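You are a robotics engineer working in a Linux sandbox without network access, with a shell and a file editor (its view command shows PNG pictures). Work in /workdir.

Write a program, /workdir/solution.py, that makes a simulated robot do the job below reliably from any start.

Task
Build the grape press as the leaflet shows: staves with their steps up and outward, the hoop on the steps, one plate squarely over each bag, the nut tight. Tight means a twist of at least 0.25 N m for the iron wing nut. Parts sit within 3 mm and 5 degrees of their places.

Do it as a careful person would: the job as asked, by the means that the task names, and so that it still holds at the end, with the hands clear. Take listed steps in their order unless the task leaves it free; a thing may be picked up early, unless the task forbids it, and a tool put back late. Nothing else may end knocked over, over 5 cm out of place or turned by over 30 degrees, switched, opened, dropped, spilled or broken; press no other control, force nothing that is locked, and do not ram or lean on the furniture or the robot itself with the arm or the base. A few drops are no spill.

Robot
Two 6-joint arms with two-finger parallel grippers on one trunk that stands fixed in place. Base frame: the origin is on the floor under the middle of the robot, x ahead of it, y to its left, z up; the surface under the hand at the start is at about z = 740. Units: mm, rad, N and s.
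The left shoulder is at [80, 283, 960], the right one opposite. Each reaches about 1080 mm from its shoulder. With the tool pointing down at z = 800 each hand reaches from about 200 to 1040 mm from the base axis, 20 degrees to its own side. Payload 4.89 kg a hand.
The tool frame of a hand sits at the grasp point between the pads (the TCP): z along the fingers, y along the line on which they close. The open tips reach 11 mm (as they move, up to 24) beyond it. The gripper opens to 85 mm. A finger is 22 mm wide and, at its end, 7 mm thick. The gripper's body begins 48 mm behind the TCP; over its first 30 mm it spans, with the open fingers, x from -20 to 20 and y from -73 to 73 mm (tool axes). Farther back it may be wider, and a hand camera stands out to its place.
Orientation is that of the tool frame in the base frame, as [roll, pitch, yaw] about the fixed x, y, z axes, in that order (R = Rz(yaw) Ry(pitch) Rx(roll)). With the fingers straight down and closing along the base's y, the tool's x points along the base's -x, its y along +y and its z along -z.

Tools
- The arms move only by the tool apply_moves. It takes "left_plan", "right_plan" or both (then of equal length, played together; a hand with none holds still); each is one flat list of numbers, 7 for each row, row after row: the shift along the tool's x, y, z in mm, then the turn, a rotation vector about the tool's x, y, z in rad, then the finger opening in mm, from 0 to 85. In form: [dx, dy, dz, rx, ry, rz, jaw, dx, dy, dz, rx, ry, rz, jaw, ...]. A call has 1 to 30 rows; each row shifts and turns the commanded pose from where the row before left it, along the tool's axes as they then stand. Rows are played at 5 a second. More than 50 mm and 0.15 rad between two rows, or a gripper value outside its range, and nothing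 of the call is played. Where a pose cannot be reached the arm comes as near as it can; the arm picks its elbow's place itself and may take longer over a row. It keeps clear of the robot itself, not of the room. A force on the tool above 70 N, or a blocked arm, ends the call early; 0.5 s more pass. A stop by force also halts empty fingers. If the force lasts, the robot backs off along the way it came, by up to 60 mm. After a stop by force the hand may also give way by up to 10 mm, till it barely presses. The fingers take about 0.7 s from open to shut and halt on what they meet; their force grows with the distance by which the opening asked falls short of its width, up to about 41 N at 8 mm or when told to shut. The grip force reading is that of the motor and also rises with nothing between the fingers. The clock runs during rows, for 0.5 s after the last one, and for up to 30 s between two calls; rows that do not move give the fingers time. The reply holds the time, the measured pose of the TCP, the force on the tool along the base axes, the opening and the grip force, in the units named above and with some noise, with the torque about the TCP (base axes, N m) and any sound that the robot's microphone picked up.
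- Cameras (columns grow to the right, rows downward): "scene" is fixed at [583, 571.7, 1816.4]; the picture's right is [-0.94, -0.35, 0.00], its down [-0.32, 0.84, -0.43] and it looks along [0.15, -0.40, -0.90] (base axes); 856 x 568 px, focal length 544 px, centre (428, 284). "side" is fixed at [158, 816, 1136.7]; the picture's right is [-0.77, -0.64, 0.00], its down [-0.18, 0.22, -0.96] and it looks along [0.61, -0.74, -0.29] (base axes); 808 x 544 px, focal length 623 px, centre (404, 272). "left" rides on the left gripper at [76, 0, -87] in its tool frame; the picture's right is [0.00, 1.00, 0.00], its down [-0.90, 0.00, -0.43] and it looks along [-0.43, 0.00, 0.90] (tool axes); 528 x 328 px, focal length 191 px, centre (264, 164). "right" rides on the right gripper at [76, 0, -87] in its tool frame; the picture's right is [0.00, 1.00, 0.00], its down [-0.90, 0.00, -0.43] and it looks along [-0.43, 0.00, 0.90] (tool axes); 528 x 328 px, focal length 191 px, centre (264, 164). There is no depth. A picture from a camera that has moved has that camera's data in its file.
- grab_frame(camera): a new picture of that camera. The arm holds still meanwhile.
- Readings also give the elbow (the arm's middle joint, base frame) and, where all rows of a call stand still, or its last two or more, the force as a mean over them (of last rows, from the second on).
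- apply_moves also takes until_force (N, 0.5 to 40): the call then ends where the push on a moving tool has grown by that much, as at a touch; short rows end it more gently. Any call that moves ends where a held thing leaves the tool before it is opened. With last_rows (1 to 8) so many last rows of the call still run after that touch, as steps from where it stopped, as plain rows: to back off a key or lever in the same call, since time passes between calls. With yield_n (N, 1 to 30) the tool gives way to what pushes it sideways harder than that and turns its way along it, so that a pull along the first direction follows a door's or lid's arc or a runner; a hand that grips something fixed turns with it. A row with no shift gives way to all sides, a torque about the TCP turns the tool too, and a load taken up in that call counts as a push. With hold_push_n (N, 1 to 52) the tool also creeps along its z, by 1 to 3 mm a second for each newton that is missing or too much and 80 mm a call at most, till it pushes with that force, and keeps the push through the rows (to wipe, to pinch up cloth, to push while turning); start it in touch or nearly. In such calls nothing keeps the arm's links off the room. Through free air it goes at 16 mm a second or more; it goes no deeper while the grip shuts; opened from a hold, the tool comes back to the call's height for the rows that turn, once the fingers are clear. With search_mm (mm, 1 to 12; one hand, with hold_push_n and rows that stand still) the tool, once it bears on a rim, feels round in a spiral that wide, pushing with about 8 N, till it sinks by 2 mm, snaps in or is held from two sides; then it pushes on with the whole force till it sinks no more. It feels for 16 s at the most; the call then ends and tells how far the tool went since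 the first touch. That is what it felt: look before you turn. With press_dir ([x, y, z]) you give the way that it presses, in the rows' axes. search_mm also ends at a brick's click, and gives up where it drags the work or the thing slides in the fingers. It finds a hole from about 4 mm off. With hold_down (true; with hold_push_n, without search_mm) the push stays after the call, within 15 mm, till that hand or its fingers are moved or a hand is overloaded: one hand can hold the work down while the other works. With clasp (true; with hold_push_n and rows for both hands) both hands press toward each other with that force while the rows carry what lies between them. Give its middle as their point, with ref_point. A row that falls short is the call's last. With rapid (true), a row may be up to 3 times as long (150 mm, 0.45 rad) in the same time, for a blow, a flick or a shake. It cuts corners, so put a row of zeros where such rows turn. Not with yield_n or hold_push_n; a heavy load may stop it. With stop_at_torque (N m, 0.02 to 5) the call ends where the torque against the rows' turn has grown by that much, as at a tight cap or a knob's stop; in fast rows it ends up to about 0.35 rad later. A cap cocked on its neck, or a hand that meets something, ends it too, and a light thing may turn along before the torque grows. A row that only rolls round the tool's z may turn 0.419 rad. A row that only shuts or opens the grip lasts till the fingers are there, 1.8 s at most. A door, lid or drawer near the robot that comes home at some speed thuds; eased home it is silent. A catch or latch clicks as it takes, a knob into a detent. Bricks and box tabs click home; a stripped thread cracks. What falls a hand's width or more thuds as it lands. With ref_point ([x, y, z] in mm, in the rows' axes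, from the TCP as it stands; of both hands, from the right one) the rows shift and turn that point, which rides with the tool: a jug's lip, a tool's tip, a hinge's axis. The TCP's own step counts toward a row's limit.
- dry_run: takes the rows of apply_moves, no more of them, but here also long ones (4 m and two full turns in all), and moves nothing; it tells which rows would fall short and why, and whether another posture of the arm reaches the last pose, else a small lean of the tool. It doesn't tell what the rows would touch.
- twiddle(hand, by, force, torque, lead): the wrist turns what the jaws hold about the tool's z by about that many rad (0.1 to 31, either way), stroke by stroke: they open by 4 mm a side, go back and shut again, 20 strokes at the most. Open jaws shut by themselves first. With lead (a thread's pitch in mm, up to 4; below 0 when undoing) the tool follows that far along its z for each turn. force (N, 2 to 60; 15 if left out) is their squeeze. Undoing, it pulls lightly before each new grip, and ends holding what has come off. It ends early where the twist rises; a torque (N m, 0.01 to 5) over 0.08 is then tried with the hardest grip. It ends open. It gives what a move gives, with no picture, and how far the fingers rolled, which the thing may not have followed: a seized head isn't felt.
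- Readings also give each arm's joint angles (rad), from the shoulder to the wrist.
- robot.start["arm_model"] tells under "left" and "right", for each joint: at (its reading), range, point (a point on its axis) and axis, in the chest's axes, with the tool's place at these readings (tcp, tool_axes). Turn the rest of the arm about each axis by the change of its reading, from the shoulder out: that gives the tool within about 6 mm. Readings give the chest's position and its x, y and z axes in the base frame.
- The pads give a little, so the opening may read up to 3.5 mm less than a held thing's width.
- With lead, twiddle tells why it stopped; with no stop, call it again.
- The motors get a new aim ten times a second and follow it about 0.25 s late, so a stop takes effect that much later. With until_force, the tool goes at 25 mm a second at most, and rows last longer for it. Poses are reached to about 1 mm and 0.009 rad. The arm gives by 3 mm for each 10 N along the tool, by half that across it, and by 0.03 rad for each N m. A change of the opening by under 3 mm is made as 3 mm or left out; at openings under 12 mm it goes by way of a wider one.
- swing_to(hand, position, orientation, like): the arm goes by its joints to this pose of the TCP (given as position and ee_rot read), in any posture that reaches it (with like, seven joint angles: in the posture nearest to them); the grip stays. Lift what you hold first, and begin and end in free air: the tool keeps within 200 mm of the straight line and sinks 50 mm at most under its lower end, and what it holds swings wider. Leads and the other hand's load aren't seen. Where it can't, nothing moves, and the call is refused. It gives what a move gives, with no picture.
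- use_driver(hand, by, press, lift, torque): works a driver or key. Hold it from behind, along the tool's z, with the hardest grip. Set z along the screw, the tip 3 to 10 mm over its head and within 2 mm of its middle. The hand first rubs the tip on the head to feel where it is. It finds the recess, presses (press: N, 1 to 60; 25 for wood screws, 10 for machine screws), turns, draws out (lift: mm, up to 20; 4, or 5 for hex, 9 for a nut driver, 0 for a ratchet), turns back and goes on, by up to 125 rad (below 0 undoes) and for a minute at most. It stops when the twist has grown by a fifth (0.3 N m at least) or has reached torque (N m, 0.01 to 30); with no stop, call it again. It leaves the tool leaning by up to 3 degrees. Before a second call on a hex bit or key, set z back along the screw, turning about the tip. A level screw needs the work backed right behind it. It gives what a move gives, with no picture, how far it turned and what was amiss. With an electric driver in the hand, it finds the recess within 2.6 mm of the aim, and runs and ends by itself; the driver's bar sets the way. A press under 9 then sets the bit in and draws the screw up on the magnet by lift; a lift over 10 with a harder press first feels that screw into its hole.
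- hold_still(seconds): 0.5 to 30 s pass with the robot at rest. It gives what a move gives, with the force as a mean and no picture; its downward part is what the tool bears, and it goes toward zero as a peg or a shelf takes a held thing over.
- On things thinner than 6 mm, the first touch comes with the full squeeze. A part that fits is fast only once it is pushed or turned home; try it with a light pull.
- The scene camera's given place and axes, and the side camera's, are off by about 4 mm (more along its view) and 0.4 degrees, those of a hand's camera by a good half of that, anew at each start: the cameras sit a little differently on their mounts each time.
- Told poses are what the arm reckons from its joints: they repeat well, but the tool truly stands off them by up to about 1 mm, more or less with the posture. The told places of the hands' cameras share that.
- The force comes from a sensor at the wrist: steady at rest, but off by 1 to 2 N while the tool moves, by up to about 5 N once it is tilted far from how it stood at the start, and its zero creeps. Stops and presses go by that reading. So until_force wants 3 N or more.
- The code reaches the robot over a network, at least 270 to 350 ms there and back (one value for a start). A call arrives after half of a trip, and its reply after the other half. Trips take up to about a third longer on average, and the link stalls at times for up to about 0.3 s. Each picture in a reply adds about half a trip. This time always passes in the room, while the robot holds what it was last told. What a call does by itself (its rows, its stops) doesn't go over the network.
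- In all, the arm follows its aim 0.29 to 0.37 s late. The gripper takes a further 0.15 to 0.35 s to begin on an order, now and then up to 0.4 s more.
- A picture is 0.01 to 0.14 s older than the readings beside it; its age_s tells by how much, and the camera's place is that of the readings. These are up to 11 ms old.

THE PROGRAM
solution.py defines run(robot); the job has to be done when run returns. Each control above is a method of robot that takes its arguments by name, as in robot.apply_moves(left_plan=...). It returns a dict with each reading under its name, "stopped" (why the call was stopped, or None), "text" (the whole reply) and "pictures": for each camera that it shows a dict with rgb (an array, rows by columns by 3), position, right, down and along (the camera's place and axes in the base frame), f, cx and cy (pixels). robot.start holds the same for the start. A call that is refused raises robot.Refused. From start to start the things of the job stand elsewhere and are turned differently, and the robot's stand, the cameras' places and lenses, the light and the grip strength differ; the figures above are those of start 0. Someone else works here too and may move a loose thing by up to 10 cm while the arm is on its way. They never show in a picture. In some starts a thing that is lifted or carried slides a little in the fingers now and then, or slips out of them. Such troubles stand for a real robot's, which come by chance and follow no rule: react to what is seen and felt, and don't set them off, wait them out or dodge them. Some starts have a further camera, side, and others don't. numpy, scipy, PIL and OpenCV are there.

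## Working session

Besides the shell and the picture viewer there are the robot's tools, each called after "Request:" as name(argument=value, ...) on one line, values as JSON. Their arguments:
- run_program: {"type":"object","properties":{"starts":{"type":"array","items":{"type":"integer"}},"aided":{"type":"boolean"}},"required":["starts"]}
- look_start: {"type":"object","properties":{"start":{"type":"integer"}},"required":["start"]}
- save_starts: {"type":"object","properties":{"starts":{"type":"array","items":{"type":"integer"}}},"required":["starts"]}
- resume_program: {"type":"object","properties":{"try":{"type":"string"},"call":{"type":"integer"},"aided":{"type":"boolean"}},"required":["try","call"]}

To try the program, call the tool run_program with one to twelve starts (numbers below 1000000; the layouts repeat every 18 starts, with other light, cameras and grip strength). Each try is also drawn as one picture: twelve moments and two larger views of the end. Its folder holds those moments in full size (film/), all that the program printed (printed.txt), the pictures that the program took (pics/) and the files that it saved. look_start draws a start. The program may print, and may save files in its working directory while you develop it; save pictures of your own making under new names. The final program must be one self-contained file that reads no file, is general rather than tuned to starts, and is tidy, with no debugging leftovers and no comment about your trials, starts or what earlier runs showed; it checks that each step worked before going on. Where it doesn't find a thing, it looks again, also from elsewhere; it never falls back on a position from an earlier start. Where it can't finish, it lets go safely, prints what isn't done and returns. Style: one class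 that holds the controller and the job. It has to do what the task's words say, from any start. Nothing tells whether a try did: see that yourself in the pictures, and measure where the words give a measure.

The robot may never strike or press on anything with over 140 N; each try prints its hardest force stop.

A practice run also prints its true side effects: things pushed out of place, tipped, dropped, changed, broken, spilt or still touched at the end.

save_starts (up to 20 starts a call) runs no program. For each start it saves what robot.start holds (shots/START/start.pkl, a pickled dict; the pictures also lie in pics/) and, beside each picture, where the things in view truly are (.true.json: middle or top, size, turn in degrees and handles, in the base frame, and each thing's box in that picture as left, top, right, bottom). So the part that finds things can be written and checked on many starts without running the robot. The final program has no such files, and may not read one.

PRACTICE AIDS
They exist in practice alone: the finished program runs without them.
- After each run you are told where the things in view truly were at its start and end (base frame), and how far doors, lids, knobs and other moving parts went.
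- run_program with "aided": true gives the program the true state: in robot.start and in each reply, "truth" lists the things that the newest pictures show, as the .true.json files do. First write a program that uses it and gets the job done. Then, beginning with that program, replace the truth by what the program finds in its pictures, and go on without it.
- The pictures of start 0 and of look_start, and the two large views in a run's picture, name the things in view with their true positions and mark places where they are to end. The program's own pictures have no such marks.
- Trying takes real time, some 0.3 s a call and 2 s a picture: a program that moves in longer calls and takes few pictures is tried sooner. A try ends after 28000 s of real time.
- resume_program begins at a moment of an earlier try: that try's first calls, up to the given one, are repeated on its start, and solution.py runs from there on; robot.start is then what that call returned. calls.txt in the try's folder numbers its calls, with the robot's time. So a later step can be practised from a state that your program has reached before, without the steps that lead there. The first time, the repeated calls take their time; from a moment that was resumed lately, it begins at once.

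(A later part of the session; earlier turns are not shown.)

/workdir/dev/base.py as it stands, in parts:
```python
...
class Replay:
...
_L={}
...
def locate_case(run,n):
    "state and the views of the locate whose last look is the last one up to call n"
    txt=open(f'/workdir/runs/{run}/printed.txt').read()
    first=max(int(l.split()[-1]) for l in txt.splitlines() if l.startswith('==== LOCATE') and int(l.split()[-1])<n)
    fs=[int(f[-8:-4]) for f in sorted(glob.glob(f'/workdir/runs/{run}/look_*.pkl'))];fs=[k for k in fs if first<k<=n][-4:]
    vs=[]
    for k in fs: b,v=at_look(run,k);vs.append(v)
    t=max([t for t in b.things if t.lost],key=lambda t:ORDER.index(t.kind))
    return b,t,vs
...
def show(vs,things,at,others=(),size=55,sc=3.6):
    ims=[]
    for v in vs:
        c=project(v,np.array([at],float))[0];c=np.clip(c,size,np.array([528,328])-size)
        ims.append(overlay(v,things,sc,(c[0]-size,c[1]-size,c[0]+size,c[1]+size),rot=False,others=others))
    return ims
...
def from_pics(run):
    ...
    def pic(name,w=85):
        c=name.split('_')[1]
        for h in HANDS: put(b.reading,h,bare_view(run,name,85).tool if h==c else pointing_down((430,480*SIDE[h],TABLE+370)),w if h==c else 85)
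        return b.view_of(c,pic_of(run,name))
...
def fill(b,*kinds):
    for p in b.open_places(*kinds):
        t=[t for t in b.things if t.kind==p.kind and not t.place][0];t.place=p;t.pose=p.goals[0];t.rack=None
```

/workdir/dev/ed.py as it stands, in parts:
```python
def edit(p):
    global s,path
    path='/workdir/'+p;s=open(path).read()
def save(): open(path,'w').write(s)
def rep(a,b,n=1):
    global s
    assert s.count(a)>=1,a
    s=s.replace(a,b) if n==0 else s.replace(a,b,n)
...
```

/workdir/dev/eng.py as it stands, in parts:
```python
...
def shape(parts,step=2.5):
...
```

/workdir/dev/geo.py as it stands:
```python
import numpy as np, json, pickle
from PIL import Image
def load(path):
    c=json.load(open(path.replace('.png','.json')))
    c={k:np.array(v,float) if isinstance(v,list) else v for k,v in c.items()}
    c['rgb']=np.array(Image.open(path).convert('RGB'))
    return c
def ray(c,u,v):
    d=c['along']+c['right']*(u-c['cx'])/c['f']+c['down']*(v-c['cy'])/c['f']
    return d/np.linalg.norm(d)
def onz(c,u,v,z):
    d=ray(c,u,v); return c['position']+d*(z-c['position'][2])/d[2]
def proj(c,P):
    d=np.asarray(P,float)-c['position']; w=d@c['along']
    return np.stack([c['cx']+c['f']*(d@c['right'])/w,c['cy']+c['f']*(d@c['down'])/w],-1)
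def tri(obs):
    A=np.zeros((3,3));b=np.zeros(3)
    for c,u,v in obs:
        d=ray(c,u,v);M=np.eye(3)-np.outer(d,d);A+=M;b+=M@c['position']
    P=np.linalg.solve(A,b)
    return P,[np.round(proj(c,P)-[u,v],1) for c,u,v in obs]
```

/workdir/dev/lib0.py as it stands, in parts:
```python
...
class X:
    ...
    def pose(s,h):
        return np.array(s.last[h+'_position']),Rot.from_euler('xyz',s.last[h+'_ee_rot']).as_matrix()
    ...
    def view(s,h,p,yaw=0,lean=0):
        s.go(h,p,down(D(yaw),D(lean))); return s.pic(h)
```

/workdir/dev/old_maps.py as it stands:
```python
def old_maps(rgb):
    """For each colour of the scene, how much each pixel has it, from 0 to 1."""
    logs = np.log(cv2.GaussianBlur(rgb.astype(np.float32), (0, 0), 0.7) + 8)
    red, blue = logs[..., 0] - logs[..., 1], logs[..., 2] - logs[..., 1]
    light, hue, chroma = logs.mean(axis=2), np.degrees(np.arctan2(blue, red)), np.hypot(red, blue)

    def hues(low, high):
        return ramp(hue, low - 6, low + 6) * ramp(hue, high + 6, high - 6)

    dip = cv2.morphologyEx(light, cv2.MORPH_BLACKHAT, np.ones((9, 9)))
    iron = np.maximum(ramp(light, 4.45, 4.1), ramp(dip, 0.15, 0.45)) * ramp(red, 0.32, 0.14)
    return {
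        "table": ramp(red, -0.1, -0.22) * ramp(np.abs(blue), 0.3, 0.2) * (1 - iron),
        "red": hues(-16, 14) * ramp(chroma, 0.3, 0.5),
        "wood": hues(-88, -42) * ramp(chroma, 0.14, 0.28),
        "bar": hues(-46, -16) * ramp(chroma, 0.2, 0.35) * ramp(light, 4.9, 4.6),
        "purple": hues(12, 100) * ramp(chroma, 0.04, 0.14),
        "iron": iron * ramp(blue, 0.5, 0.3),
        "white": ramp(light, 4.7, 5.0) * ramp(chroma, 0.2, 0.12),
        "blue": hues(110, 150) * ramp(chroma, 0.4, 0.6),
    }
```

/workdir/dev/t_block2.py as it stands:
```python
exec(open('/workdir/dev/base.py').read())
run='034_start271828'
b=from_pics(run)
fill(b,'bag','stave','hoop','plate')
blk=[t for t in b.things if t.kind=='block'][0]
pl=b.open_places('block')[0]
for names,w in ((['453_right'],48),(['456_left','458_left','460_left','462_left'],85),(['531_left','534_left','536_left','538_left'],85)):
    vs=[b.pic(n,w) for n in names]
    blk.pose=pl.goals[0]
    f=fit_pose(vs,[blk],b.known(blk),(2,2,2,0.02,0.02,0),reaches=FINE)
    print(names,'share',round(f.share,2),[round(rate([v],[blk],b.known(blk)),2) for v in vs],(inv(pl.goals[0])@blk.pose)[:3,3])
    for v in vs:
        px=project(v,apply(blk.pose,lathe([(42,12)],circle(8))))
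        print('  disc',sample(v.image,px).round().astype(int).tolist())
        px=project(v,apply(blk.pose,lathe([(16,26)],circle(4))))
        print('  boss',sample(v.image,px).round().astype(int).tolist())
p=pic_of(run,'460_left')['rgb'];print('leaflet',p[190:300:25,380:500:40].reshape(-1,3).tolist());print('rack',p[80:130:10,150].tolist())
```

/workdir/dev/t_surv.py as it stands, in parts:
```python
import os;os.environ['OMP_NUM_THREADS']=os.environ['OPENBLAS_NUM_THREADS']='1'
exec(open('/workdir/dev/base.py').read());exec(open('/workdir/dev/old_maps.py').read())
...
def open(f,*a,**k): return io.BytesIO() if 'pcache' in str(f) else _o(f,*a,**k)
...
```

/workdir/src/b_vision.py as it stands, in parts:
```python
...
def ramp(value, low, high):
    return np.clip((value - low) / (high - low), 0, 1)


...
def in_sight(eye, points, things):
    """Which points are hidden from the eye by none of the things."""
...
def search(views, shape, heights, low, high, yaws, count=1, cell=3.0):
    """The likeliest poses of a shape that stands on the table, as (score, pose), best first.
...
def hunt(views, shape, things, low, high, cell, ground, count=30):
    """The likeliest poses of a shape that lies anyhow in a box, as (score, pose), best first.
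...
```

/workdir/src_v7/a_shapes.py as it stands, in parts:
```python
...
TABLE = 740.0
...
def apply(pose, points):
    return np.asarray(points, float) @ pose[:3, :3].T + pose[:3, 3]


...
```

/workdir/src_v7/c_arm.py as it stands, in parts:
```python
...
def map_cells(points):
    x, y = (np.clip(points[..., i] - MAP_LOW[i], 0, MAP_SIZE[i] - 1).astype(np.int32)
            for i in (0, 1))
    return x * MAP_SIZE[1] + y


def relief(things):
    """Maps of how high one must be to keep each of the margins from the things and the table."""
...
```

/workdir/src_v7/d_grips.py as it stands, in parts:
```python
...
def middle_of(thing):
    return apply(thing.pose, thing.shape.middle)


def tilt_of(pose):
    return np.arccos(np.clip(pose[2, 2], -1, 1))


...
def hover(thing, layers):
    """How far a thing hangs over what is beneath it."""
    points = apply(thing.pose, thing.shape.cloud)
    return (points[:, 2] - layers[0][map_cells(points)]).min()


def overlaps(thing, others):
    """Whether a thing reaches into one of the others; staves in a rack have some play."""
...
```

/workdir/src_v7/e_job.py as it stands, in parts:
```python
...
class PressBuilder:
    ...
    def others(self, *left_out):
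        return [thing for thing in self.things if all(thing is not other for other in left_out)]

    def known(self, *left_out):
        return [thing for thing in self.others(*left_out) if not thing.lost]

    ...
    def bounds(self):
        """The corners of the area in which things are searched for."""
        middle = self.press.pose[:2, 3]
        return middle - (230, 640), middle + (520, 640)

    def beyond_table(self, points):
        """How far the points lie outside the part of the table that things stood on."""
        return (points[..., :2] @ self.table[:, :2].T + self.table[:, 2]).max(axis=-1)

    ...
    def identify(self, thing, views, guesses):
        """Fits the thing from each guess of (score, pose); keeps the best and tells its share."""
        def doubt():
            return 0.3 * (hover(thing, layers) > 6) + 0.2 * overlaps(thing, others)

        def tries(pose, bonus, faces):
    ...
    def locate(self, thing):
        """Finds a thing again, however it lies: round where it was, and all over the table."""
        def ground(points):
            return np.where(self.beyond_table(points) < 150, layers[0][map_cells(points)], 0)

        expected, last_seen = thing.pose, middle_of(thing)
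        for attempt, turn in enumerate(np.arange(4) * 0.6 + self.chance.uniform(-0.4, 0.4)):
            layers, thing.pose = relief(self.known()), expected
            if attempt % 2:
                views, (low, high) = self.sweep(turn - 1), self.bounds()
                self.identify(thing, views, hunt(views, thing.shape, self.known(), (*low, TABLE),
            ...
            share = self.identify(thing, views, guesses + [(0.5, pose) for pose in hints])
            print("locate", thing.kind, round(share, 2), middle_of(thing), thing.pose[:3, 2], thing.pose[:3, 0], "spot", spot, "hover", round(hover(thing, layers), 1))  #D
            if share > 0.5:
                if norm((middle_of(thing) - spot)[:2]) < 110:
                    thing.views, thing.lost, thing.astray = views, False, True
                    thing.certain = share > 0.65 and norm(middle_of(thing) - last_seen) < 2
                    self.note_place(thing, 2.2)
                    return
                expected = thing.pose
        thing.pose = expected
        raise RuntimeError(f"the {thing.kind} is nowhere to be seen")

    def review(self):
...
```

```bash
cd /workdir && R="034_start271828 034_start31415 034_start1002 033_start43 033_start40 033_start44 033_start45 034_start555557" && (python dev/t_surv.py old 1.3 $R > /tmp/c.txt &  python dev/t_surv.py new 1.3 $R > /tmp/d.txt; wait); sort /tmp/c.txt /tmp/d.txt; python dev/t_block2.py 2>&1 | grep share
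```

```text
    40 new 1.3 0.76 0.81 leaf 1.31/0.82 jug 0.83/0.22 rack 1.58/0.82 bloc 1.45/0.58 plat 1.51/0.80 bag 1.57/1.00 hoop 1.59/0.24 nut 1.49/0.59  13s
    40 old 1.3 0.78 0.82 leaf 1.31/0.84 jug 0.93/0.11 rack 1.55/0.84 bloc 1.40/0.57 plat 1.50/0.80 bag 1.56/1.01 hoop 1.59/0.23 nut 1.36/0.68  11s
    43 new 1.3 0.78 0.74 leaf 1.29/0.41 jug 1.07/0.17 rack 1.59/0.85 bloc 1.42/0.71 plat 1.53/0.75 bag 1.54/1.01 hoop 1.52/0.44 nut 1.35/0.65  13s
    43 old 1.3 0.8 0.76 leaf 1.30/0.41 jug 1.08/0.16 rack 1.55/0.82 bloc 1.32/0.71 plat 1.48/0.72 bag 1.55/1.00 hoop 1.51/0.48 nut 1.25/0.81  12s
    44 new 1.3 0.84 0.87 leaf 1.39/0.36 jug 1.15/0.19 rack 1.53/0.81 bloc 1.54/0.81 plat 1.52/0.68 bag 1.55/0.97 hoop 1.45/0.32 nut 1.49/0.33  12s
    44 old 1.3 0.85 0.87 leaf 1.40/0.38 jug 1.14/0.19 rack 1.50/0.77 bloc 1.45/0.78 plat 1.52/0.66 bag 1.54/0.98 hoop 1.44/0.33 nut 1.36/0.58  12s
    45 new 1.3 0.78 0.85 leaf 1.22/0.73 jug 1.21/0.13 rack 1.55/0.84 bloc 1.54/0.73 plat 1.51/0.71 bag 1.38/0.97 hoop 1.52/0.25 nut 1.48/0.49  14s
    45 old 1.3 0.8 0.86 leaf 1.22/0.73 jug 1.19/0.13 rack 1.54/0.83 bloc 1.48/0.74 plat 1.51/0.71 bag 1.36/1.01 hoop 1.51/0.24 nut 1.46/0.73  12s
  1002 new 1.3 0.79 0.8 leaf 1.18/0.37 jug 1.03/0.21 rack 1.53/0.83 bloc 1.53/0.61 plat 1.40/0.77 bag 1.36/1.05 hoop 1.51/0.38 nut 1.64/0.60  12s
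  1002 old 1.3 0.82 0.82 leaf 1.18/0.34 jug 1.03/0.19 rack 1.50/0.81 bloc 1.41/0.61 plat 1.40/0.73 bag 1.37/1.04 hoop 1.49/0.39 nut 1.40/0.87  12s
 31415 new 1.3 0.81 0.85 leaf 1.36/0.62 jug 1.04/0.14 rack 1.52/0.79 bloc 1.61/0.64 plat 1.62/0.84 bag 1.65/1.07 hoop 1.86/0.28 nut 1.47/0.44  13s
 31415 old 1.3 0.82 0.87 leaf 1.36/0.62 jug 1.04/0.16 rack 1.48/0.79 bloc 1.53/0.65 plat 1.58/0.82 bag 1.65/1.05 hoop 1.86/0.28 nut 1.34/0.68  12s
271828 new 1.3 0.72 0.69 leaf 1.41/0.73 jug 1.13/0.14 rack 1.54/0.76 bloc 1.25/0.48 plat 1.31/0.68 bag 1.32/0.79 hoop 1.32/0.44 nut 1.09/0.53  13s
271828 old 1.3 0.75 0.72 leaf 1.38/0.71 jug 1.13/0.23 rack 1.46/0.74 bloc 1.17/0.68 plat 1.11/0.77 bag 1.33/0.80 hoop 1.33/0.43 nut 0.60/0.58 RuntimeError('sweep') 13s
555557 new 1.3 0.77 0.86 leaf 1.30/0.57 jug 1.17/0.18 rack 1.51/0.83 bloc 1.52/0.63 plat 1.62/0.78 bag 1.66/1.01 hoop 1.63/0.29 nut 1.64/0.44  14s
555557 old 1.3 0.78 0.86 leaf 1.28/0.56 jug 1.16/0.17 rack 1.49/0.81 bloc 1.47/0.63 plat 1.62/0.77 bag 1.65/1.01 hoop 1.75/0.48 nut 1.48/0.90  13s
['453_right'] share 0.71 [np.float64(0.71)] [-0.25  1.18  1.56]
['456_left', '458_left', '460_left', '462_left'] share 0.91 [np.float64(0.82), np.float64(0.8), np.float64(0.83), np.float64(0.87)] [-1.06  0.32  0.17]
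['531_left', '534_left', '536_left', '538_left'] share 0.89 [np.float64(0.78), np.float64(0.83), np.float64(0.86), np.float64(0.79)] [-0.76  0.23  0.11]
```

```bash
cd /workdir && cat > dev/t_nut3.py <<'EOF'
exec(open('/workdir/dev/base.py').read());exec(open('/workdir/dev/old_maps.py').read())
if sys.argv[1]=='old': colour_maps=old_maps
run='034_start31415'
b=from_pics(run)
fill(b,'bag','stave','hoop','plate','block')
nut=[t for t in b.things if t.kind=='nut'][0];nut.lost=True
layers=relief(b.known())
def ground(points): return np.where(b.beyond_table(points) < 150, layers[0][map_cells(points)], 0)
for names in ('449_left 452_left 454_left 456_left 459_right 461_right 463_right 465_right 467_scene','478_left 480_left 483_left 485_left 488_right 490_right 492_right 494_right 496_scene'):
    vs=[b.pic(n,85) for n in names.split()];low,high=b.bounds();t0=time.time()
    g=hunt(vs,nut.shape,b.known(),(*low,TABLE),(*high,TABLE+130),4.0,ground)
    print('  hunt',[(round(s,2),*apply(p,nut.shape.middle).round().astype(int).tolist()) for s,p in g])
    s=b.identify(nut,vs,g);print('  share',round(s,2),middle_of(nut),nut.pose[:3,2],'beyond',b.beyond_table(middle_of(nut)),round(time.time()-t0))
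EOF
(python dev/t_nut3.py old > /tmp/a.txt & python dev/t_nut3.py new > /tmp/b.txt; wait); cat /tmp/a.txt; echo; cat /tmp/b.txt
```

```text
  hunt [(0.7, 1131, -565, 757), (0.7, 1123, -565, 762), (0.69, 1129, -571, 759), (0.68, 1115, -560, 771), (0.69, 1126, -567, 761), (0.68, 1110, -557, 774), (0.69, 1130, -570, 761), (0.67, 1132, -571, 759), (0.69, 1123, -565, 764), (0.68, 1114, -558, 771), (0.69, 1129, -561, 759), (0.66, 1129, -548, 762), (0.66, 1130, -546, 762), (0.66, 1106, -550, 774), (0.67, 1106, -554, 776), (0.68, 1113, -556, 771), (0.69, 1134, -562, 756), (0.69, 1128, -565, 759), (0.69, 1123, -563, 764), (0.69, 1125, -566, 761), (0.66, 1128, -548, 763), (0.67, 1109, -553, 772), (0.69, 1129, -565, 759), (0.66, 1099, -549, 782), (0.69, 1127, -565, 761), (0.66, 1130, -549, 762), (0.69, 1123, -563, 762), (0.67, 1132, -570, 759), (0.69, 1131, -565, 758), (0.67, 1108, -554, 777)]
   guess [0.28 0.63] [1122.1 -570.8  756. ] [ 0.7   0.71 -0.  ] [ 0.18 -0.18  0.97]
   guess [0.43 0.63] [1119.  -551.1  759. ] [ 0.34 -0.33  0.88] [ 0.9   0.38 -0.21]
   guess [0.31 0.6 ] [1127.6 -575.3  755.9] [0.65 0.76 0.  ] [-0.06  0.05 -1.  ]
   flips 40 40 39 36 35 33 33 33 32 29
  share 0.25 [1125.12 -573.22  753.28] [0.68 0.73 0.08] beyond 139.2968823489781 13
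  hunt [(0.52, 1097, -541, 785), (0.52, 1091, -554, 787), (0.52, 1089, -554, 786), (0.52, 1089, -549, 787), (0.52, 1112, -544, 778), (0.51, 1111, -551, 776), (0.51, 1119, -553, 770), (0.52, 1094, -540, 787), (0.52, 1097, -551, 784), (0.52, 1089, -551, 786), (0.5, 1125, -570, 763), (0.5, 1130, -558, 764), (0.52, 1110, -544, 779), (0.5, 1131, -571, 763), (0.52, 1091, -549, 786), (0.51, 1113, -550, 775), (0.52, 1091, -553, 785), (0.51, 1089, -543, 786), (0.5, 657, 96, 755), (0.51, 1118, -555, 770), (0.52, 1092, -541, 787), (0.51, 1110, -546, 778), (0.52, 1093, -554, 784), (0.51, 1114, -551, 775), (0.52, 1093, -544, 785), (0.49, 1090, -539, 790), (0.5, 1131, -568, 764), (0.5, 1129, -571, 765), (0.51, 1089, -548, 787), (0.51, 1120, -554, 770)]
   guess [0.14 0.51] [1124.4 -548.2  756. ] [ 0.04 -1.   -0.  ] [0.26 0.01 0.97]
   guess [0.39 0.5 ] [1115.3 -554.4  779. ] [-0.49  0.2  -0.85] [ 0.14 -0.94 -0.3 ]
   guess [0.1  0.49] [1115.7 -544.5  756. ] [0.24 0.97 0.  ] [-0.25  0.06 -0.97]
   flips 39 39 38 38 35 34 33 32 32 30
  share 0.21 [1126.83 -546.97  758.89] [ 0.03 -1.    0.08] beyond 113.68481989706947 12

  hunt [(0.56, 660, -374, 754), (0.55, 661, -374, 753), (0.53, 660, -374, 753), (0.53, 661, -375, 754), (0.45, 662, -373, 749), (0.52, 661, -374, 754), (0.45, 658, -370, 755), (0.51, 661, -373, 753), (0.51, 661, -374, 755), (0.5, 661, -374, 753), (0.5, 661, -374, 752), (0.43, 662, -373, 750), (0.49, 659, -374, 756), (0.49, 661, -374, 754), (0.49, 661, -373, 751), (0.49, 661, -374, 753), (0.49, 662, -373, 756), (0.49, 659, -373, 755), (0.41, 654, -369, 754), (0.42, 664, -373, 750), (0.48, 658, -372, 754), (0.48, 663, -375, 754), (0.48, 662, -374, 756), (0.48, 660, -372, 755), (0.48, 658, -374, 755), (0.47, 661, -373, 753), (0.41, 664, -371, 750), (0.47, 662, -375, 756),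 (0.47, 661, -375, 757), (0.47, 661, -374, 754)]
   guess [0.94 1.03] [ 660.9 -374.7  754.8] [-0.66 -0.75  0.  ] [-0.  0. -1.]
   guess [0.95 1.03] [ 660.9 -374.7  754.8] [-0.66 -0.75  0.  ] [ 0. -0.  1.]
   guess [0.95 1.02] [ 660.9 -374.7  754.8] [-0.66 -0.75 -0.  ] [ 0.    0.01 -1.  ]
   flips 85 84 84 84 84 63 63 62 62 61
  share 0.94 [ 660.91 -374.67  754.8 ] [-0.66 -0.75  0.  ] beyond -132.34133417743323 23
  hunt [(0.56, 661, -375, 754), (0.55, 661, -373, 753), (0.55, 661, -374, 754), (0.55, 661, -374, 754), (0.54, 662, -376, 755), (0.54, 661, -373, 756), (0.46, 656, -369, 756), (0.54, 661, -374, 755), (0.53, 660, -373, 758), (0.53, 663, -376, 757), (0.52, 661, -373, 754), (0.52, 661, -373, 754), (0.44, 659, -370, 758), (0.52, 660, -372, 756), (0.52, 661, -374, 754), (0.51, 660, -373, 756), (0.44, 655, -369, 756), (0.51, 661, -373, 758), (0.51, 661, -374, 754), (0.51, 661, -373, 756), (0.51, 662, -375, 754), (0.44, 657, -369, 754), (0.5, 661, -374, 757), (0.5, 658, -371, 755), (0.5, 662, -374, 758), (0.43, 660, -370, 753), (0.5, 661, -375, 756), (0.5, 661, -374, 757), (0.5, 658, -370, 756), (0.5, 658, -370, 754)]
   guess [0.95 1.06] [ 661.2 -374.5  754.6] [-0.66 -0.75  0.01] [ 0.01 -0.    1.  ]
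   guess [0.95 1.05] [ 661.2 -374.6  754.6] [-0.66 -0.75  0.  ] [0.01 0.   1.  ]
   guess [0.95 1.05] [ 661.3 -374.6  754.4] [-0.66 -0.75  0.01] [0.01 0.01 1.  ]
   flips 88 88 87 86 86 82 82 73 72 68
  share 0.95 [ 661.25 -374.71  754.36] [-0.66 -0.75  0.  ] beyond -132.24936288249523 10
```

```bash
cd /workdir && python - <<'EOF'
exec(open('/workdir/dev/ed.py').read())
edit('src/e_job.py')
rep('''            return np.where(self.beyond_table(points) < 150, layers[0][map_cells(points)], 0)

        expected, last_seen = thing.pose, middle_of(thing)
        for attempt, turn in enumerate(np.arange(4) * 0.6 + self.chance.uniform(-0.4, 0.4)):
            layers, thing.pose = relief(self.known()), expected
            if attempt % 2:
''','''            in_reach = (self.beyond_table(points) < 150) & (norm(points[..., :2], axis=-1) < 1150)
            return np.where(in_reach, layers[0][map_cells(points)], 0)

        expected, last_seen, sweeping = thing.pose, middle_of(thing), False
        for turn in np.arange(4) * 0.6 + self.chance.uniform(-0.4, 0.4):
            layers, thing.pose = relief(self.known()), expected
            if sweeping:
''')
rep('''                expected = thing.pose
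        thing.pose = expected
''','''                expected = thing.pose
            sweeping = share <= 0.5 and not sweeping
        thing.pose = expected
''')
save()
EOF
for d in runs/02[5-9]_start* runs/03[0-2]_start*; do n=$(grep -c '^locate' $d/printed.txt); [ -f $d/log.pkl ] && [ $n -gt 0 ] && echo -n "$(basename $d):$n:$(grep '^locate' $d/printed.txt | awk '{print substr($2,1,2)}' | sort -u | tr -d '\n') "; done; echo; cat dev/sum.sh
```

```text
025_start0:13:st 026_start2:4:st 027_start31:1:ba 027_start32:2:bast 027_start33:2:banu 027_start36:2:bapl 027_start37:5:bast 028_start10:28:baplst 028_start12:16:banupl 028_start16:19:host 028_start3:13:bablhoplst 028_start4:6:bablhonupl 028_start7:7:banuplst 028_start8:19:bablnupl 028_start9:25:bahonupl 029_start1:8:bahonuplst 029_start11:16:blnuplst 029_start13:6:hoplst 029_start14:9:bahonuplst 029_start15:9:bablnuplst 029_start17:22:baplst 029_start5:2:banu 029_start6:8:ba 030_start6:2:ba 031_start17:10:ba 032_start15:2:blho 
#!/bin/bash
# short account of the tries of a batch
for d in /workdir/runs/$1*; do echo "== $(basename $d): $(grep -c '^MOVE' $d/printed.txt) moves, $(grep -o '^#[0-9]* t[0-9]*' $d/printed.txt | tail -1), $(grep '^real time' $d/printed.txt)"
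awk '/^#[0-9]/{n=$1} /^Trying|^locate|Trouble|Error|^Not|^The |^Stopped/{print "   " n, substr($0,1,170)}' $d/printed.txt | head -${2:-14}; grep '^twist' $d/printed.txt | tail -1 | cut -c1-12 | tr '\n' ' '; grep '^nut' $d/printed.txt | tail -1; done
```

```bash
cd /workdir && cat > dev/t_loc3.py <<'EOF'
import os;os.environ['OMP_NUM_THREADS']=os.environ['OPENBLAS_NUM_THREADS']='1'
exec(open('/workdir/dev/base.py').read());exec(open('/workdir/dev/old_maps.py').read())
import io,contextlib
cv2.setNumThreads(1)
if sys.argv[1]=='old': colour_maps=old_maps
for run in sys.argv[2:]:
    n=0;ns=[]
    for l in open(f'/workdir/runs/{run}/printed.txt'):
        if l[0]=='#': n=int(l[1:].split()[0])
        if l.startswith('locate') and l.split()[1] in('hoop','nut','block'): ns.append((n,l.split()[2]))
    for n,old in ns:
        try: b,t,vs=locate_case(run,n)
        except Exception as e: print(run,n,'skip',repr(e)[:60]);continue
        b.look_round=lambda *a:vs
        def sweep(*a): raise RuntimeError('sweep')
        b.sweep=sweep;o=io.StringIO();ide=b.identify
        def once(*a):
            b.identify=sweep;return ide(*a)
        b.identify=once
        with contextlib.redirect_stdout(o):
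            try: b.locate(t)
            except RuntimeError as e: pass
        w=[l for l in o.getvalue().splitlines() if l.startswith('locate')][0].split()
        tr=[x for x in _L[run].L[n][2].get('truth',[]) if t.kind in x['name'].split() and 'centre' in x]
        print(run,n,t.kind,w[2],'LOST' if t.lost else 'ok',*middle_of(t).round(1),round(np.degrees(tilt_of(t.pose))),flush=True)
EOF
R="028_start12 028_start16 028_start3 028_start4 028_start7 028_start8 028_start9 029_start1 029_start11 029_start13 029_start14 029_start15 029_start5 027_start33 032_start15"
(timeout 560 python dev/t_loc3.py old $R > /tmp/a.txt 2>&1 & timeout 560 python dev/t_loc3.py new $R > /tmp/b.txt 2>&1; wait); paste /tmp/a.txt <(cut -d' ' -f4- /tmp/b.txt) | cut -c1-150
```

```text
028_start12 418 nut 0.96 ok 551.8 -278.2 754.8 0	0.96 ok 551.8 -278.2 754.8 0
028_start12 438 nut 0.13 LOST 674.7 -92.8 895.5 0	0.49 LOST 674.7 -92.8 895.5 0
028_start12 458 nut 0.39 LOST 674.7 -92.8 895.5 0	0.44 LOST 674.7 -92.8 895.5 0
028_start12 466 nut 0.26 LOST 674.7 -92.8 895.5 0	0.43 LOST 674.7 -92.8 895.5 0
028_start12 494 nut 0.93 ok 731.5 -300.8 755.1 90	0.93 ok 731.5 -300.8 755.1 90
028_start12 517 nut 0.93 ok 693.8 -228.7 755.0 90	0.93 ok 693.8 -228.7 755.0 90
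028_start12 540 nut 0.96 ok 703.3 -296.2 755.0 90	0.96 ok 703.3 -296.2 755.0 90
028_start12 563 nut 0.94 ok 655.5 -255.3 754.8 90	0.94 ok 655.5 -255.3 754.8 90
028_start12 590 nut 0.95 ok 661.1 -338.2 754.8 91	0.95 ok 661.1 -338.2 754.8 91
028_start12 608 nut 0.92 ok 612.4 -441.9 754.9 141	0.89 ok 612.4 -441.9 754.8 141
028_start12 621 nut 0.93 ok 609.5 -442.4 755.0 141	0.91 ok 609.4 -442.4 755.0 141
028_start12 634 nut 0.91 ok 619.1 -443.2 755.2 141	0.91 ok 619.1 -443.2 755.1 141
028_start12 647 nut 0.91 ok 619.6 -442.9 754.6 141	0.89 ok 619.6 -442.9 754.6 142
028_start12 660 nut 0.9 ok 620.3 -441.5 754.9 141	0.91 ok 620.3 -441.5 755.0 140
028_start16 306 hoop 0.61 ok 666.6 17.8 770.3 0	0.41 LOST 634.2 14.5 893.8 0
028_start16 333 hoop 0.2 LOST 662.9 -7.6 744.9 7	0.74 ok 614.5 19.5 855.9 47
028_start16 342 hoop 0.56 ok 666.8 15.6 771.0 0	0.52 ok 673.7 11.3 771.0 0
028_start16 369 hoop 0.36 LOST 661.5 -23.7 761.6 5	0.63 ok 614.4 19.4 855.7 47
028_start3 326 hoop 0.71 ok 639.2 143.8 851.6 37	0.71 ok 639.2 143.8 851.6 37
028_start3 533 block 0.91 ok 747.0 -39.3 775.0 0	0.91 ok 747.0 -39.3 775.0 0
028_start3 561 block 0.35 LOST 685.7 215.3 772.1 124	0.34 LOST 685.7 215.3 772.1 124
028_start3 570 block 0.89 ok 747.0 -39.4 775.0 0	0.89 ok 747.0 -39.4 775.0 0
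028_start3 598 block 0.35 LOST 709.0 208.3 780.6 104	0.4 LOST 709.0 208.3 780.6 104
028_start4 339 hoop 0.95 ok 759.2 354.4 748.0 0	0.95 ok 759.2 354.4 748.0 0
028_start4 457 block 0.93 ok 914.5 -200.5 753.0 0	0.93 ok 914.5 -200.5 753.0 0
028_start4 493 nut 0.96 ok 602.8 -418.7 754.8 0	0.96 ok 602.8 -418.7 754.8 0
028_start7 538 nut 0.92 ok 784.1 -172.7 754.8 0	0.92 ok 784.1 -172.7 754.8 0
028_start8 454 block 0.91 ok 891.9 -111.2 753.0 0	0.92 ok 891.9 -111.2 753.0 0
028_start8 490 nut 0.93 LOST 822.4 -363.3 754.3 90	0.92 LOST 822.4 -363.3 754.4 90
028_start8 510 nut 0.86 ok 822.1 -363.7 755.2 89	0.86 ok 822.1 -363.7 755.3 89
028_start8 518 nut 0.94 ok 822.1 -363.2 754.6 90	0.93 ok 822.1 -363.2 754.6 90
028_start8 542 nut 0.95 ok 858.8 -337.6 754.3 90	0.95 ok 858.8 -337.6 754.3 90
028_start8 564 nut 0.91 LOST 806.6 -351.0 754.2 90	0.9 LOST 806.5 -351.0 754.2 90
028_start8 592 nut 0.36 LOST 718.5 80.4 746.3 73	0.31 LOST 718.5 80.4 746.3 73
028_start8 601 nut 0.91 LOST 806.4 -351.4 754.2 90	0.91 LOST 806.4 -351.4 754.2 90
028_start8 629 nut 0.95 ok 806.8 -351.0 754.5 90	0.95 ok 806.8 -351.0 754.5 90
028_start8 653 nut 0.93 ok 821.6 -464.8 754.5 91	0.92 ok 821.6 -464.8 754.5 91
028_start8 673 nut 0.95 ok 817.9 -499.4 754.0 142	0.95 ok 817.9 -499.4 754.0 142
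028_start8 686 nut 0.92 ok 817.9 -499.4 754.2 142	0.93 ok 817.8 -499.4 754.2 142
028_start8 699 nut 0.93 ok 817.9 -499.7 754.3 142	0.93 ok 817.9 -499.7 754.3 142
028_start8 712 nut 0.94 ok 817.8 -499.6 754.1 142	0.93 ok 817.8 -499.6 754.1 142
	0.94 ok 818.0 -499.5 754.3 142
```

```bash
cd /workdir && cat > dev/t_loc4.py <<'EOF'
import os;os.environ['OMP_NUM_THREADS']=os.environ['OPENBLAS_NUM_THREADS']='1'
exec(open('/workdir/dev/base.py').read());exec(open('/workdir/dev/old_maps.py').read())
import io,contextlib
cv2.setNumThreads(1)
rows=[]
for a in sys.argv[2:]:
    run,n=a.split(':');n=int(n)
    b,t,vs=locate_case(run,n);b.look_round=lambda *a:vs
    def sweep(*a): raise RuntimeError('sweep')
    b.sweep=sweep;o=io.StringIO();ide=b.identify;got=[]
    def once(*a):
        b.identify=sweep;s=ide(*a);got.append(t.pose);return s
    b.identify=once
    with contextlib.redirect_stdout(o):
        try: b.locate(t)
        except RuntimeError as e: pass
    print(a,*[l[:150] for l in o.getvalue().splitlines() if l.startswith('locate')][:1]);t.pose=got[0]
    s=62 if t.kind!='hoop' else 110
    r=show(vs,[t],middle_of(t),b.others(t),size=s,sc=186/s);r=[cv2.resize(x,(372,372)) for x in r]
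    rows.append(np.hstack(r+[r[0]*0]*(4-len(r))))
cv2.imwrite(sys.argv[1],np.vstack(rows)[...,::-1])
EOF
(python dev/t_loc4.py dev/o_a.png 028_start12:438 028_start12:458 028_start12:466 > /tmp/a.txt & python dev/t_loc4.py dev/o_b.png 028_start16:333 028_start16:342 > /tmp/b.txt; wait); cat /tmp/a.txt /tmp/b.txt; python -c "
import cv2,numpy as np
cv2.imwrite('/workdir/dev/o_a.png',np.vstack([cv2.imread('/workdir/dev/o_a.png'),cv2.imread('/workdir/dev/o_b.png')]))"
```

```text
028_start12:438 locate nut 0.49 [776.6   63.47 755.98] [0.07 1.   0.  ] [-0.26  0.02  0.97] spot [674.69 -92.75 814.3 ] hover -145.8
028_start12:458 locate nut 0.44 [692.94 -71.97 766.82] [0.17 0.7  0.69] [ 0.12  0.69 -0.72] spot [674.69 -92.75 814.3 ] hover -140.8
028_start12:466 locate nut 0.43 [787.3   41.6  755.98] [ 0.75 -0.66  0.  ] [ 0.17  0.19 -0.97] spot [674.69 -92.75 814.3 ] hover -143.7
028_start16:333 locate hoop 0.74 [614.53  19.49 855.88] [-0.63  0.37  0.68] [-0.75 -0.07 -0.66] spot [662.94  -7.63 870.  ] hover -19.1
028_start16:342 locate hoop 0.52 [673.66  11.26 771.05] [0. 0. 1.] [0.8  0.61 0.  ] spot [634.17  14.45 849.53] hover -122.8
```

View /workdir/dev/o_a.png

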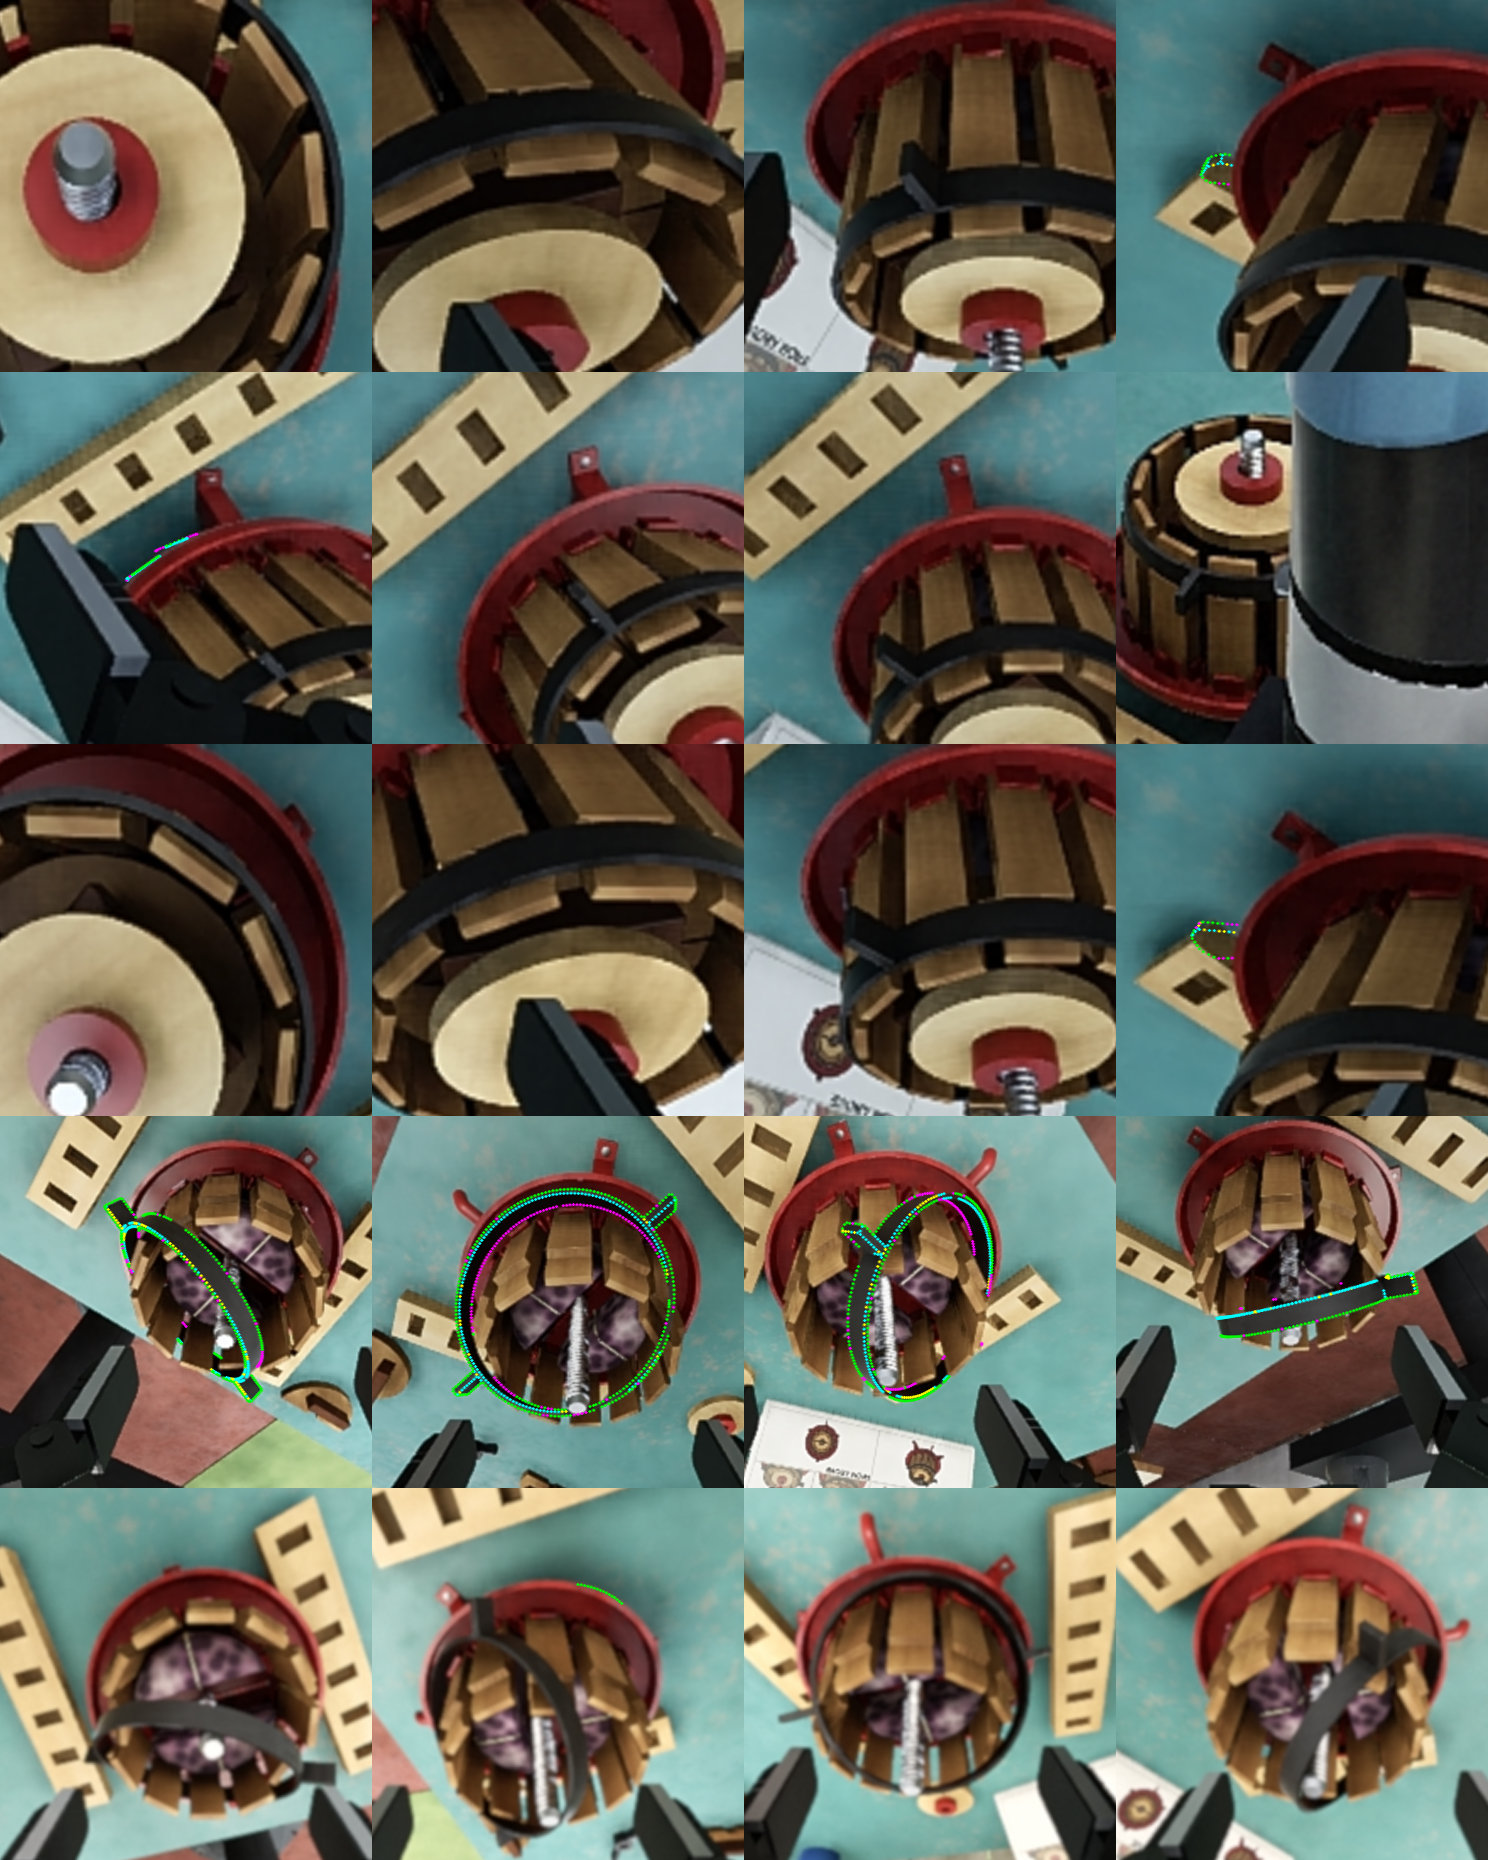

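```bash
cd /workdir && python - <<'EOF'
exec(open('/workdir/dev/ed.py').read())
edit('src/e_job.py')
rep('''            return 0.3 * (hover(thing, layers) > 6) + 0.2 * overlaps(thing, others)
''','''            """It speaks against a pose that it floats, cuts into things or is nearly hidden."""
            points = apply(thing.pose, thing.shape.cloud[::29])
            shown = np.any([in_sight(view.pose[:3, 3], points, others) for view in views], axis=0)
            return (0.3 * (hover(thing, layers) > 6) + 0.2 * overlaps(thing, others)
                    + 0.3 * ramp(shown.mean(), 0.4, 0.15))
''')
save()
EOF
cat > dev/t_loc5.py <<'EOF'
import os;os.environ['OMP_NUM_THREADS']=os.environ['OPENBLAS_NUM_THREADS']='1'
exec(open('/workdir/dev/base.py').read())
import io,contextlib,re
cv2.setNumThreads(1)
for run in sys.argv[1:]:
    run,_,only=run.partition(':')
    n=0;ns=[]
    for l in open(f'/workdir/runs/{run}/printed.txt'):
        if l[0]=='#': n=int(l[1:].split()[0])
        if l.startswith('locate'): ns.append((n,float(l.split()[2]),np.array(re.search(r'\[(.*?)\]',l).group(1).split(),float)))
    for n,old,at in ns:
        if only and str(n) not in only.split(','): continue
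        try: b,t,vs=locate_case(run,n)
        except Exception as e: print(run,n,'skip',repr(e)[:60]);continue
        b.look_round=lambda *a:vs
        def sweep(*a): raise RuntimeError('sweep')
        b.sweep=sweep;ide=b.identify;got=[]
        def once(*a):
            b.identify=sweep;s=ide(*a);got.append((s,t.pose));return s
        b.identify=once
        with contextlib.redirect_stdout(io.StringIO()):
            try: b.locate(t)
            except RuntimeError as e: pass
        s,t.pose=got[0];pts=apply(t.pose,t.shape.cloud[::29])
        shown=np.any([in_sight(v.pose[:3,3],pts,b.known(t)) for v in vs],axis=0).mean()
        print(run,n,t.kind,'old',old,'new',round(s,2),'moved',round(norm(middle_of(t)-at),1),'shown',round(shown,2),'tilt',round(np.degrees(tilt_of(t.pose))),'z',round(middle_of(t)[2]-TABLE),flush=True)
EOF
(timeout 570 python dev/t_loc5.py 028_start16:306,333,342,369 029_start13 029_start14 029_start15 029_start1 032_start15 > /tmp/a.txt 2>&1 & timeout 570 python dev/t_loc5.py 028_start12:438,458,466 029_start11 029_start17 > /tmp/b.txt 2>&1; wait); cat /tmp/a.txt /tmp/b.txt | cut -c1-120
```

```text
028_start16 306 hoop old 0.42 new 0.14 moved 120.4 shown 0.69 tilt 9 z 126
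028_start16 333 hoop old 0.13 new 0.74 moved 121.9 shown 0.98 tilt 47 z 116
028_start16 342 hoop old 0.11 new 0.14 moved 3.4 shown 0.63 tilt 7 z 122
028_start16 369 hoop old 0.38 new 0.63 moved 125.7 shown 0.98 tilt 47 z 116
029_start13 87 stave old 0.9 new 0.9 moved 0.0 shown 1.0 tilt 90 z 7
029_start13 203 stave old 0.82 new 0.82 moved 0.0 shown 1.0 tilt 90 z 7
029_start13 226 stave old 0.86 new 0.86 moved 0.0 shown 1.0 tilt 90 z 7
029_start13 394 stave old 0.92 new 0.92 moved 0.0 shown 1.0 tilt 90 z 7
029_start13 470 hoop old 0.98 new 0.98 moved 0.0 shown 1.0 tilt 0 z 8
029_start13 541 plate old 0.91 new 0.91 moved 0.0 shown 1.0 tilt 0 z 19
029_start14 67 bag old 0.83 new 0.87 moved 0.0 shown 1.0 tilt 0 z 25
029_start14 123 stave old 0.79 new 0.79 moved 0.0 shown 0.88 tilt 37 z 62
029_start14 186 stave old 0.9 new 0.9 moved 0.0 shown 1.0 tilt 0 z 72
029_start14 266 stave old 0.76 new 0.57 moved 29.0 shown 1.0 tilt 90 z 29
029_start14 301 stave old 0.94 new 0.93 moved 0.0 shown 1.0 tilt 90 z 7
029_start14 403 stave old 0.87 new 0.87 moved 0.0 shown 1.0 tilt 90 z 29
029_start14 507 hoop old 0.82 new 0.83 moved 0.0 shown 1.0 tilt 8 z 23
029_start14 561 plate old 0.77 new 0.76 moved 0.0 shown 1.0 tilt 12 z 28
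029_start14 638 nut old 0.96 new 0.96 moved 0.0 shown 1.0 tilt 0 z 15
029_start15 40 bag old 0.83 new 0.85 moved 0.0 shown 1.0 tilt 0 z 25
029_start15 115 stave old 0.85 new 0.84 moved 0.4 shown 0.84 tilt 0 z 55
029_start15 161 stave old 0.93 new 0.93 moved 0.0 shown 0.84 tilt 0 z 55
029_start15 225 stave old 0.94 new 0.94 moved 0.0 shown 1.0 tilt 0 z 72
029_start15 305 stave old 0.96 new 0.96 moved 0.0 shown 0.84 tilt 0 z 55
029_start15 469 plate old 0.9 new 0.9 moved 0.0 shown 1.0 tilt 0 z 19
029_start15 506 block old 0.91 new 0.9 moved 0.0 shown 0.95 tilt 91 z 165
029_start15 529 block old 0.94 new 0.94 moved 0.0 shown 1.0 tilt 0 z 13
029_start15 565 nut old 0.91 new 0.92 moved 0.0 shown 1.0 tilt 0 z 37
029_start1 58 bag old 0.83 new 0.83 moved 0.0 shown 0.88 tilt 0 z 70
029_start1 80 bag old 0.78 new 0.78 moved 0.0 shown 1.0 tilt 24 z 83
029_start1 151 stave old 0.88 new 0.88 moved 0.0 shown 1.0 tilt 90 z 36
029_start1 228 stave old 0.96 new 0.96 moved 0.0 shown 0.84 tilt 0 z 56
029_start1 422 stave old 0.9 new 0.9 moved 0.0 shown 1.0 tilt 90 z 36
029_start1 501 hoop old 0.9 new 0.9 moved 0.0 shown 1.0 tilt 0 z 8
029_start1 590 plate old 0.91 new 0.91 moved 0.0 shown 1.0 tilt 0 z 19
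029_start1 651 nut old 0.95 new 0.95 moved 0.0 shown 1.0 tilt 0 z 15
032_start15 23 block old 0.94 new 0.94 moved 0.0 shown 1.0 tilt 0 z 13
032_start15 41 hoop old 0.74 new 0.8 moved 0.1 shown 0.83 tilt 0 z 132
028_start12 438 nut old 0.23 new 0.22 moved 1.8 shown 1.0 tilt 21 z 158
028_start12 458 nut old 0.0 new 0.5 moved 641.6 shown 0.38 tilt 109 z 19
028_start12 466 nut old 0.23 new 0.42 moved 240.2 shown 0.39 tilt 90 z 16
029_start11 121 stave old 0.93 new 0.93 moved 0.0 shown 1.0 tilt 0 z 72
029_start11 168 stave old 0.87 new 0.87 moved 0.0 shown 1.0 tilt 90 z 17
029_start11 194 stave old 0.85 new 0.86 moved 0.0 shown 1.0 tilt 90 z 14
029_start11 220 stave old 0.88 new 0.88 moved 0.0 shown 1.0 tilt 90 z 14
029_start11 246 stave old 0.95 new 0.95 moved 0.0 shown 1.0 tilt 90 z 14
029_start11 326 stave old 0.93 new 0.93 moved 0.0 shown 0.89 tilt 14 z 61
029_start11 442 stave old 0.95 new 0.95 moved 0.0 shown 0.99 tilt 107 z 14
029_start11 502 stave old 0.9 new 0.9 moved 0.0 shown 1.0 tilt 112 z 17
029_start11 557 stave old 0.94 new 0.94 moved 0.0 shown 1.0 tilt 90 z 7
029_start11 673 plate old 0.88 new 0.88 moved 0.0 shown 1.0 tilt 0 z 19
029_start11 702 plate old 0.91 new 0.91 moved 0.0 shown 1.0 tilt 0 z 19
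029_start11 732 block old 0.93 new 0.93 moved 0.0 shown 1.0 tilt 0 z 13
029_start11 768 nut old 0.38 new 0.07 moved 110.1 shown 0.99 tilt 86 z 65
029_start11 788 nut old 0.0 new 0.17 moved 609.1 shown 0.98 tilt 9 z 58
029_start11 796 nut old 0.39 new 0.05 moved 123.8 shown 0.98 tilt 178 z 60
029_start11 824 nut old 0.91 new 0.92 moved 0.0 shown 1.0 tilt 0 z 15
029_start17 53 bag old 0.85 new 0.85 moved 0.0 shown 1.0 tilt 12 z 83
029_start17 88 bag old 0.82 new 0.85 moved 0.0 shown 1.0 tilt 88 z 22
029_start17 116 bag old 0.8 new 0.83 moved 0.1 shown 1.0 tilt 89 z 21
029_start17 141 bag old 0.81 new 0.84 moved 0.2 shown 1.0 tilt 89 z 21
029_start17 166 bag old 0.75 new 0.77 moved 0.2 shown 1.0 tilt 88 z 22
029_start17 184 bag old 0.82 new 0.82 moved 0.0 shown 1.0 tilt 90 z 21
029_start17 208 bag old 0.82 new 0.83 moved 0.0 shown 1.0 tilt 89 z 21
029_start17 221 bag old 0.81 new 0.81 moved 0.0 shown 1.0 tilt 89 z 21
029_start17 234 bag old 0.82 new 0.82 moved 0.1 shown 1.0 tilt 90 z 21
029_start17 243 bag old 0.83 new 0.83 moved 0.0 shown 1.0 tilt 87 z 22
029_start17 250 bag old 0.74 new 0.74 moved 3.4 shown 1.0 tilt 5 z 20
029_start17 289 stave old 0.93 new 0.94 moved 0.0 shown 1.0 tilt 90 z 14
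029_start17 344 stave old 0.95 new 0.95 moved 0.0 shown 1.0 tilt 0 z 50
029_start17 494 stave old 0.9 new 0.9 moved 0.0 shown 1.0 tilt 0 z 72
029_start17 539 stave old 0.94 new 0.94 moved 0.0 shown 1.0 tilt 90 z 29
029_start17 600 stave old 0.96 new 0.96 moved 0.0 shown 1.0 tilt 104 z 26
029_start17 736 plate old 0.44 new 0.67 moved 1.6 shown 0.79 tilt 4 z 79
029_start17 763 plate old 0.53 new 0.49 moved 29.9 shown 0.87 tilt 90 z 66
029_start17 774 plate old 0.9 new 0.9 moved 0.0 shown 0.99 tilt 0 z 78
029_start17 785 plate old 0.93 new 0.93 moved 0.0 shown 0.97 tilt 0 z 77
029_start17 795 plate old 0.87 new 0.87 moved 0.0 shown 0.99 tilt 0 z 78
029_start17 805 plate old 0.85 new 0.85 moved 0.0 shown 0.99 tilt 0 z 78
```

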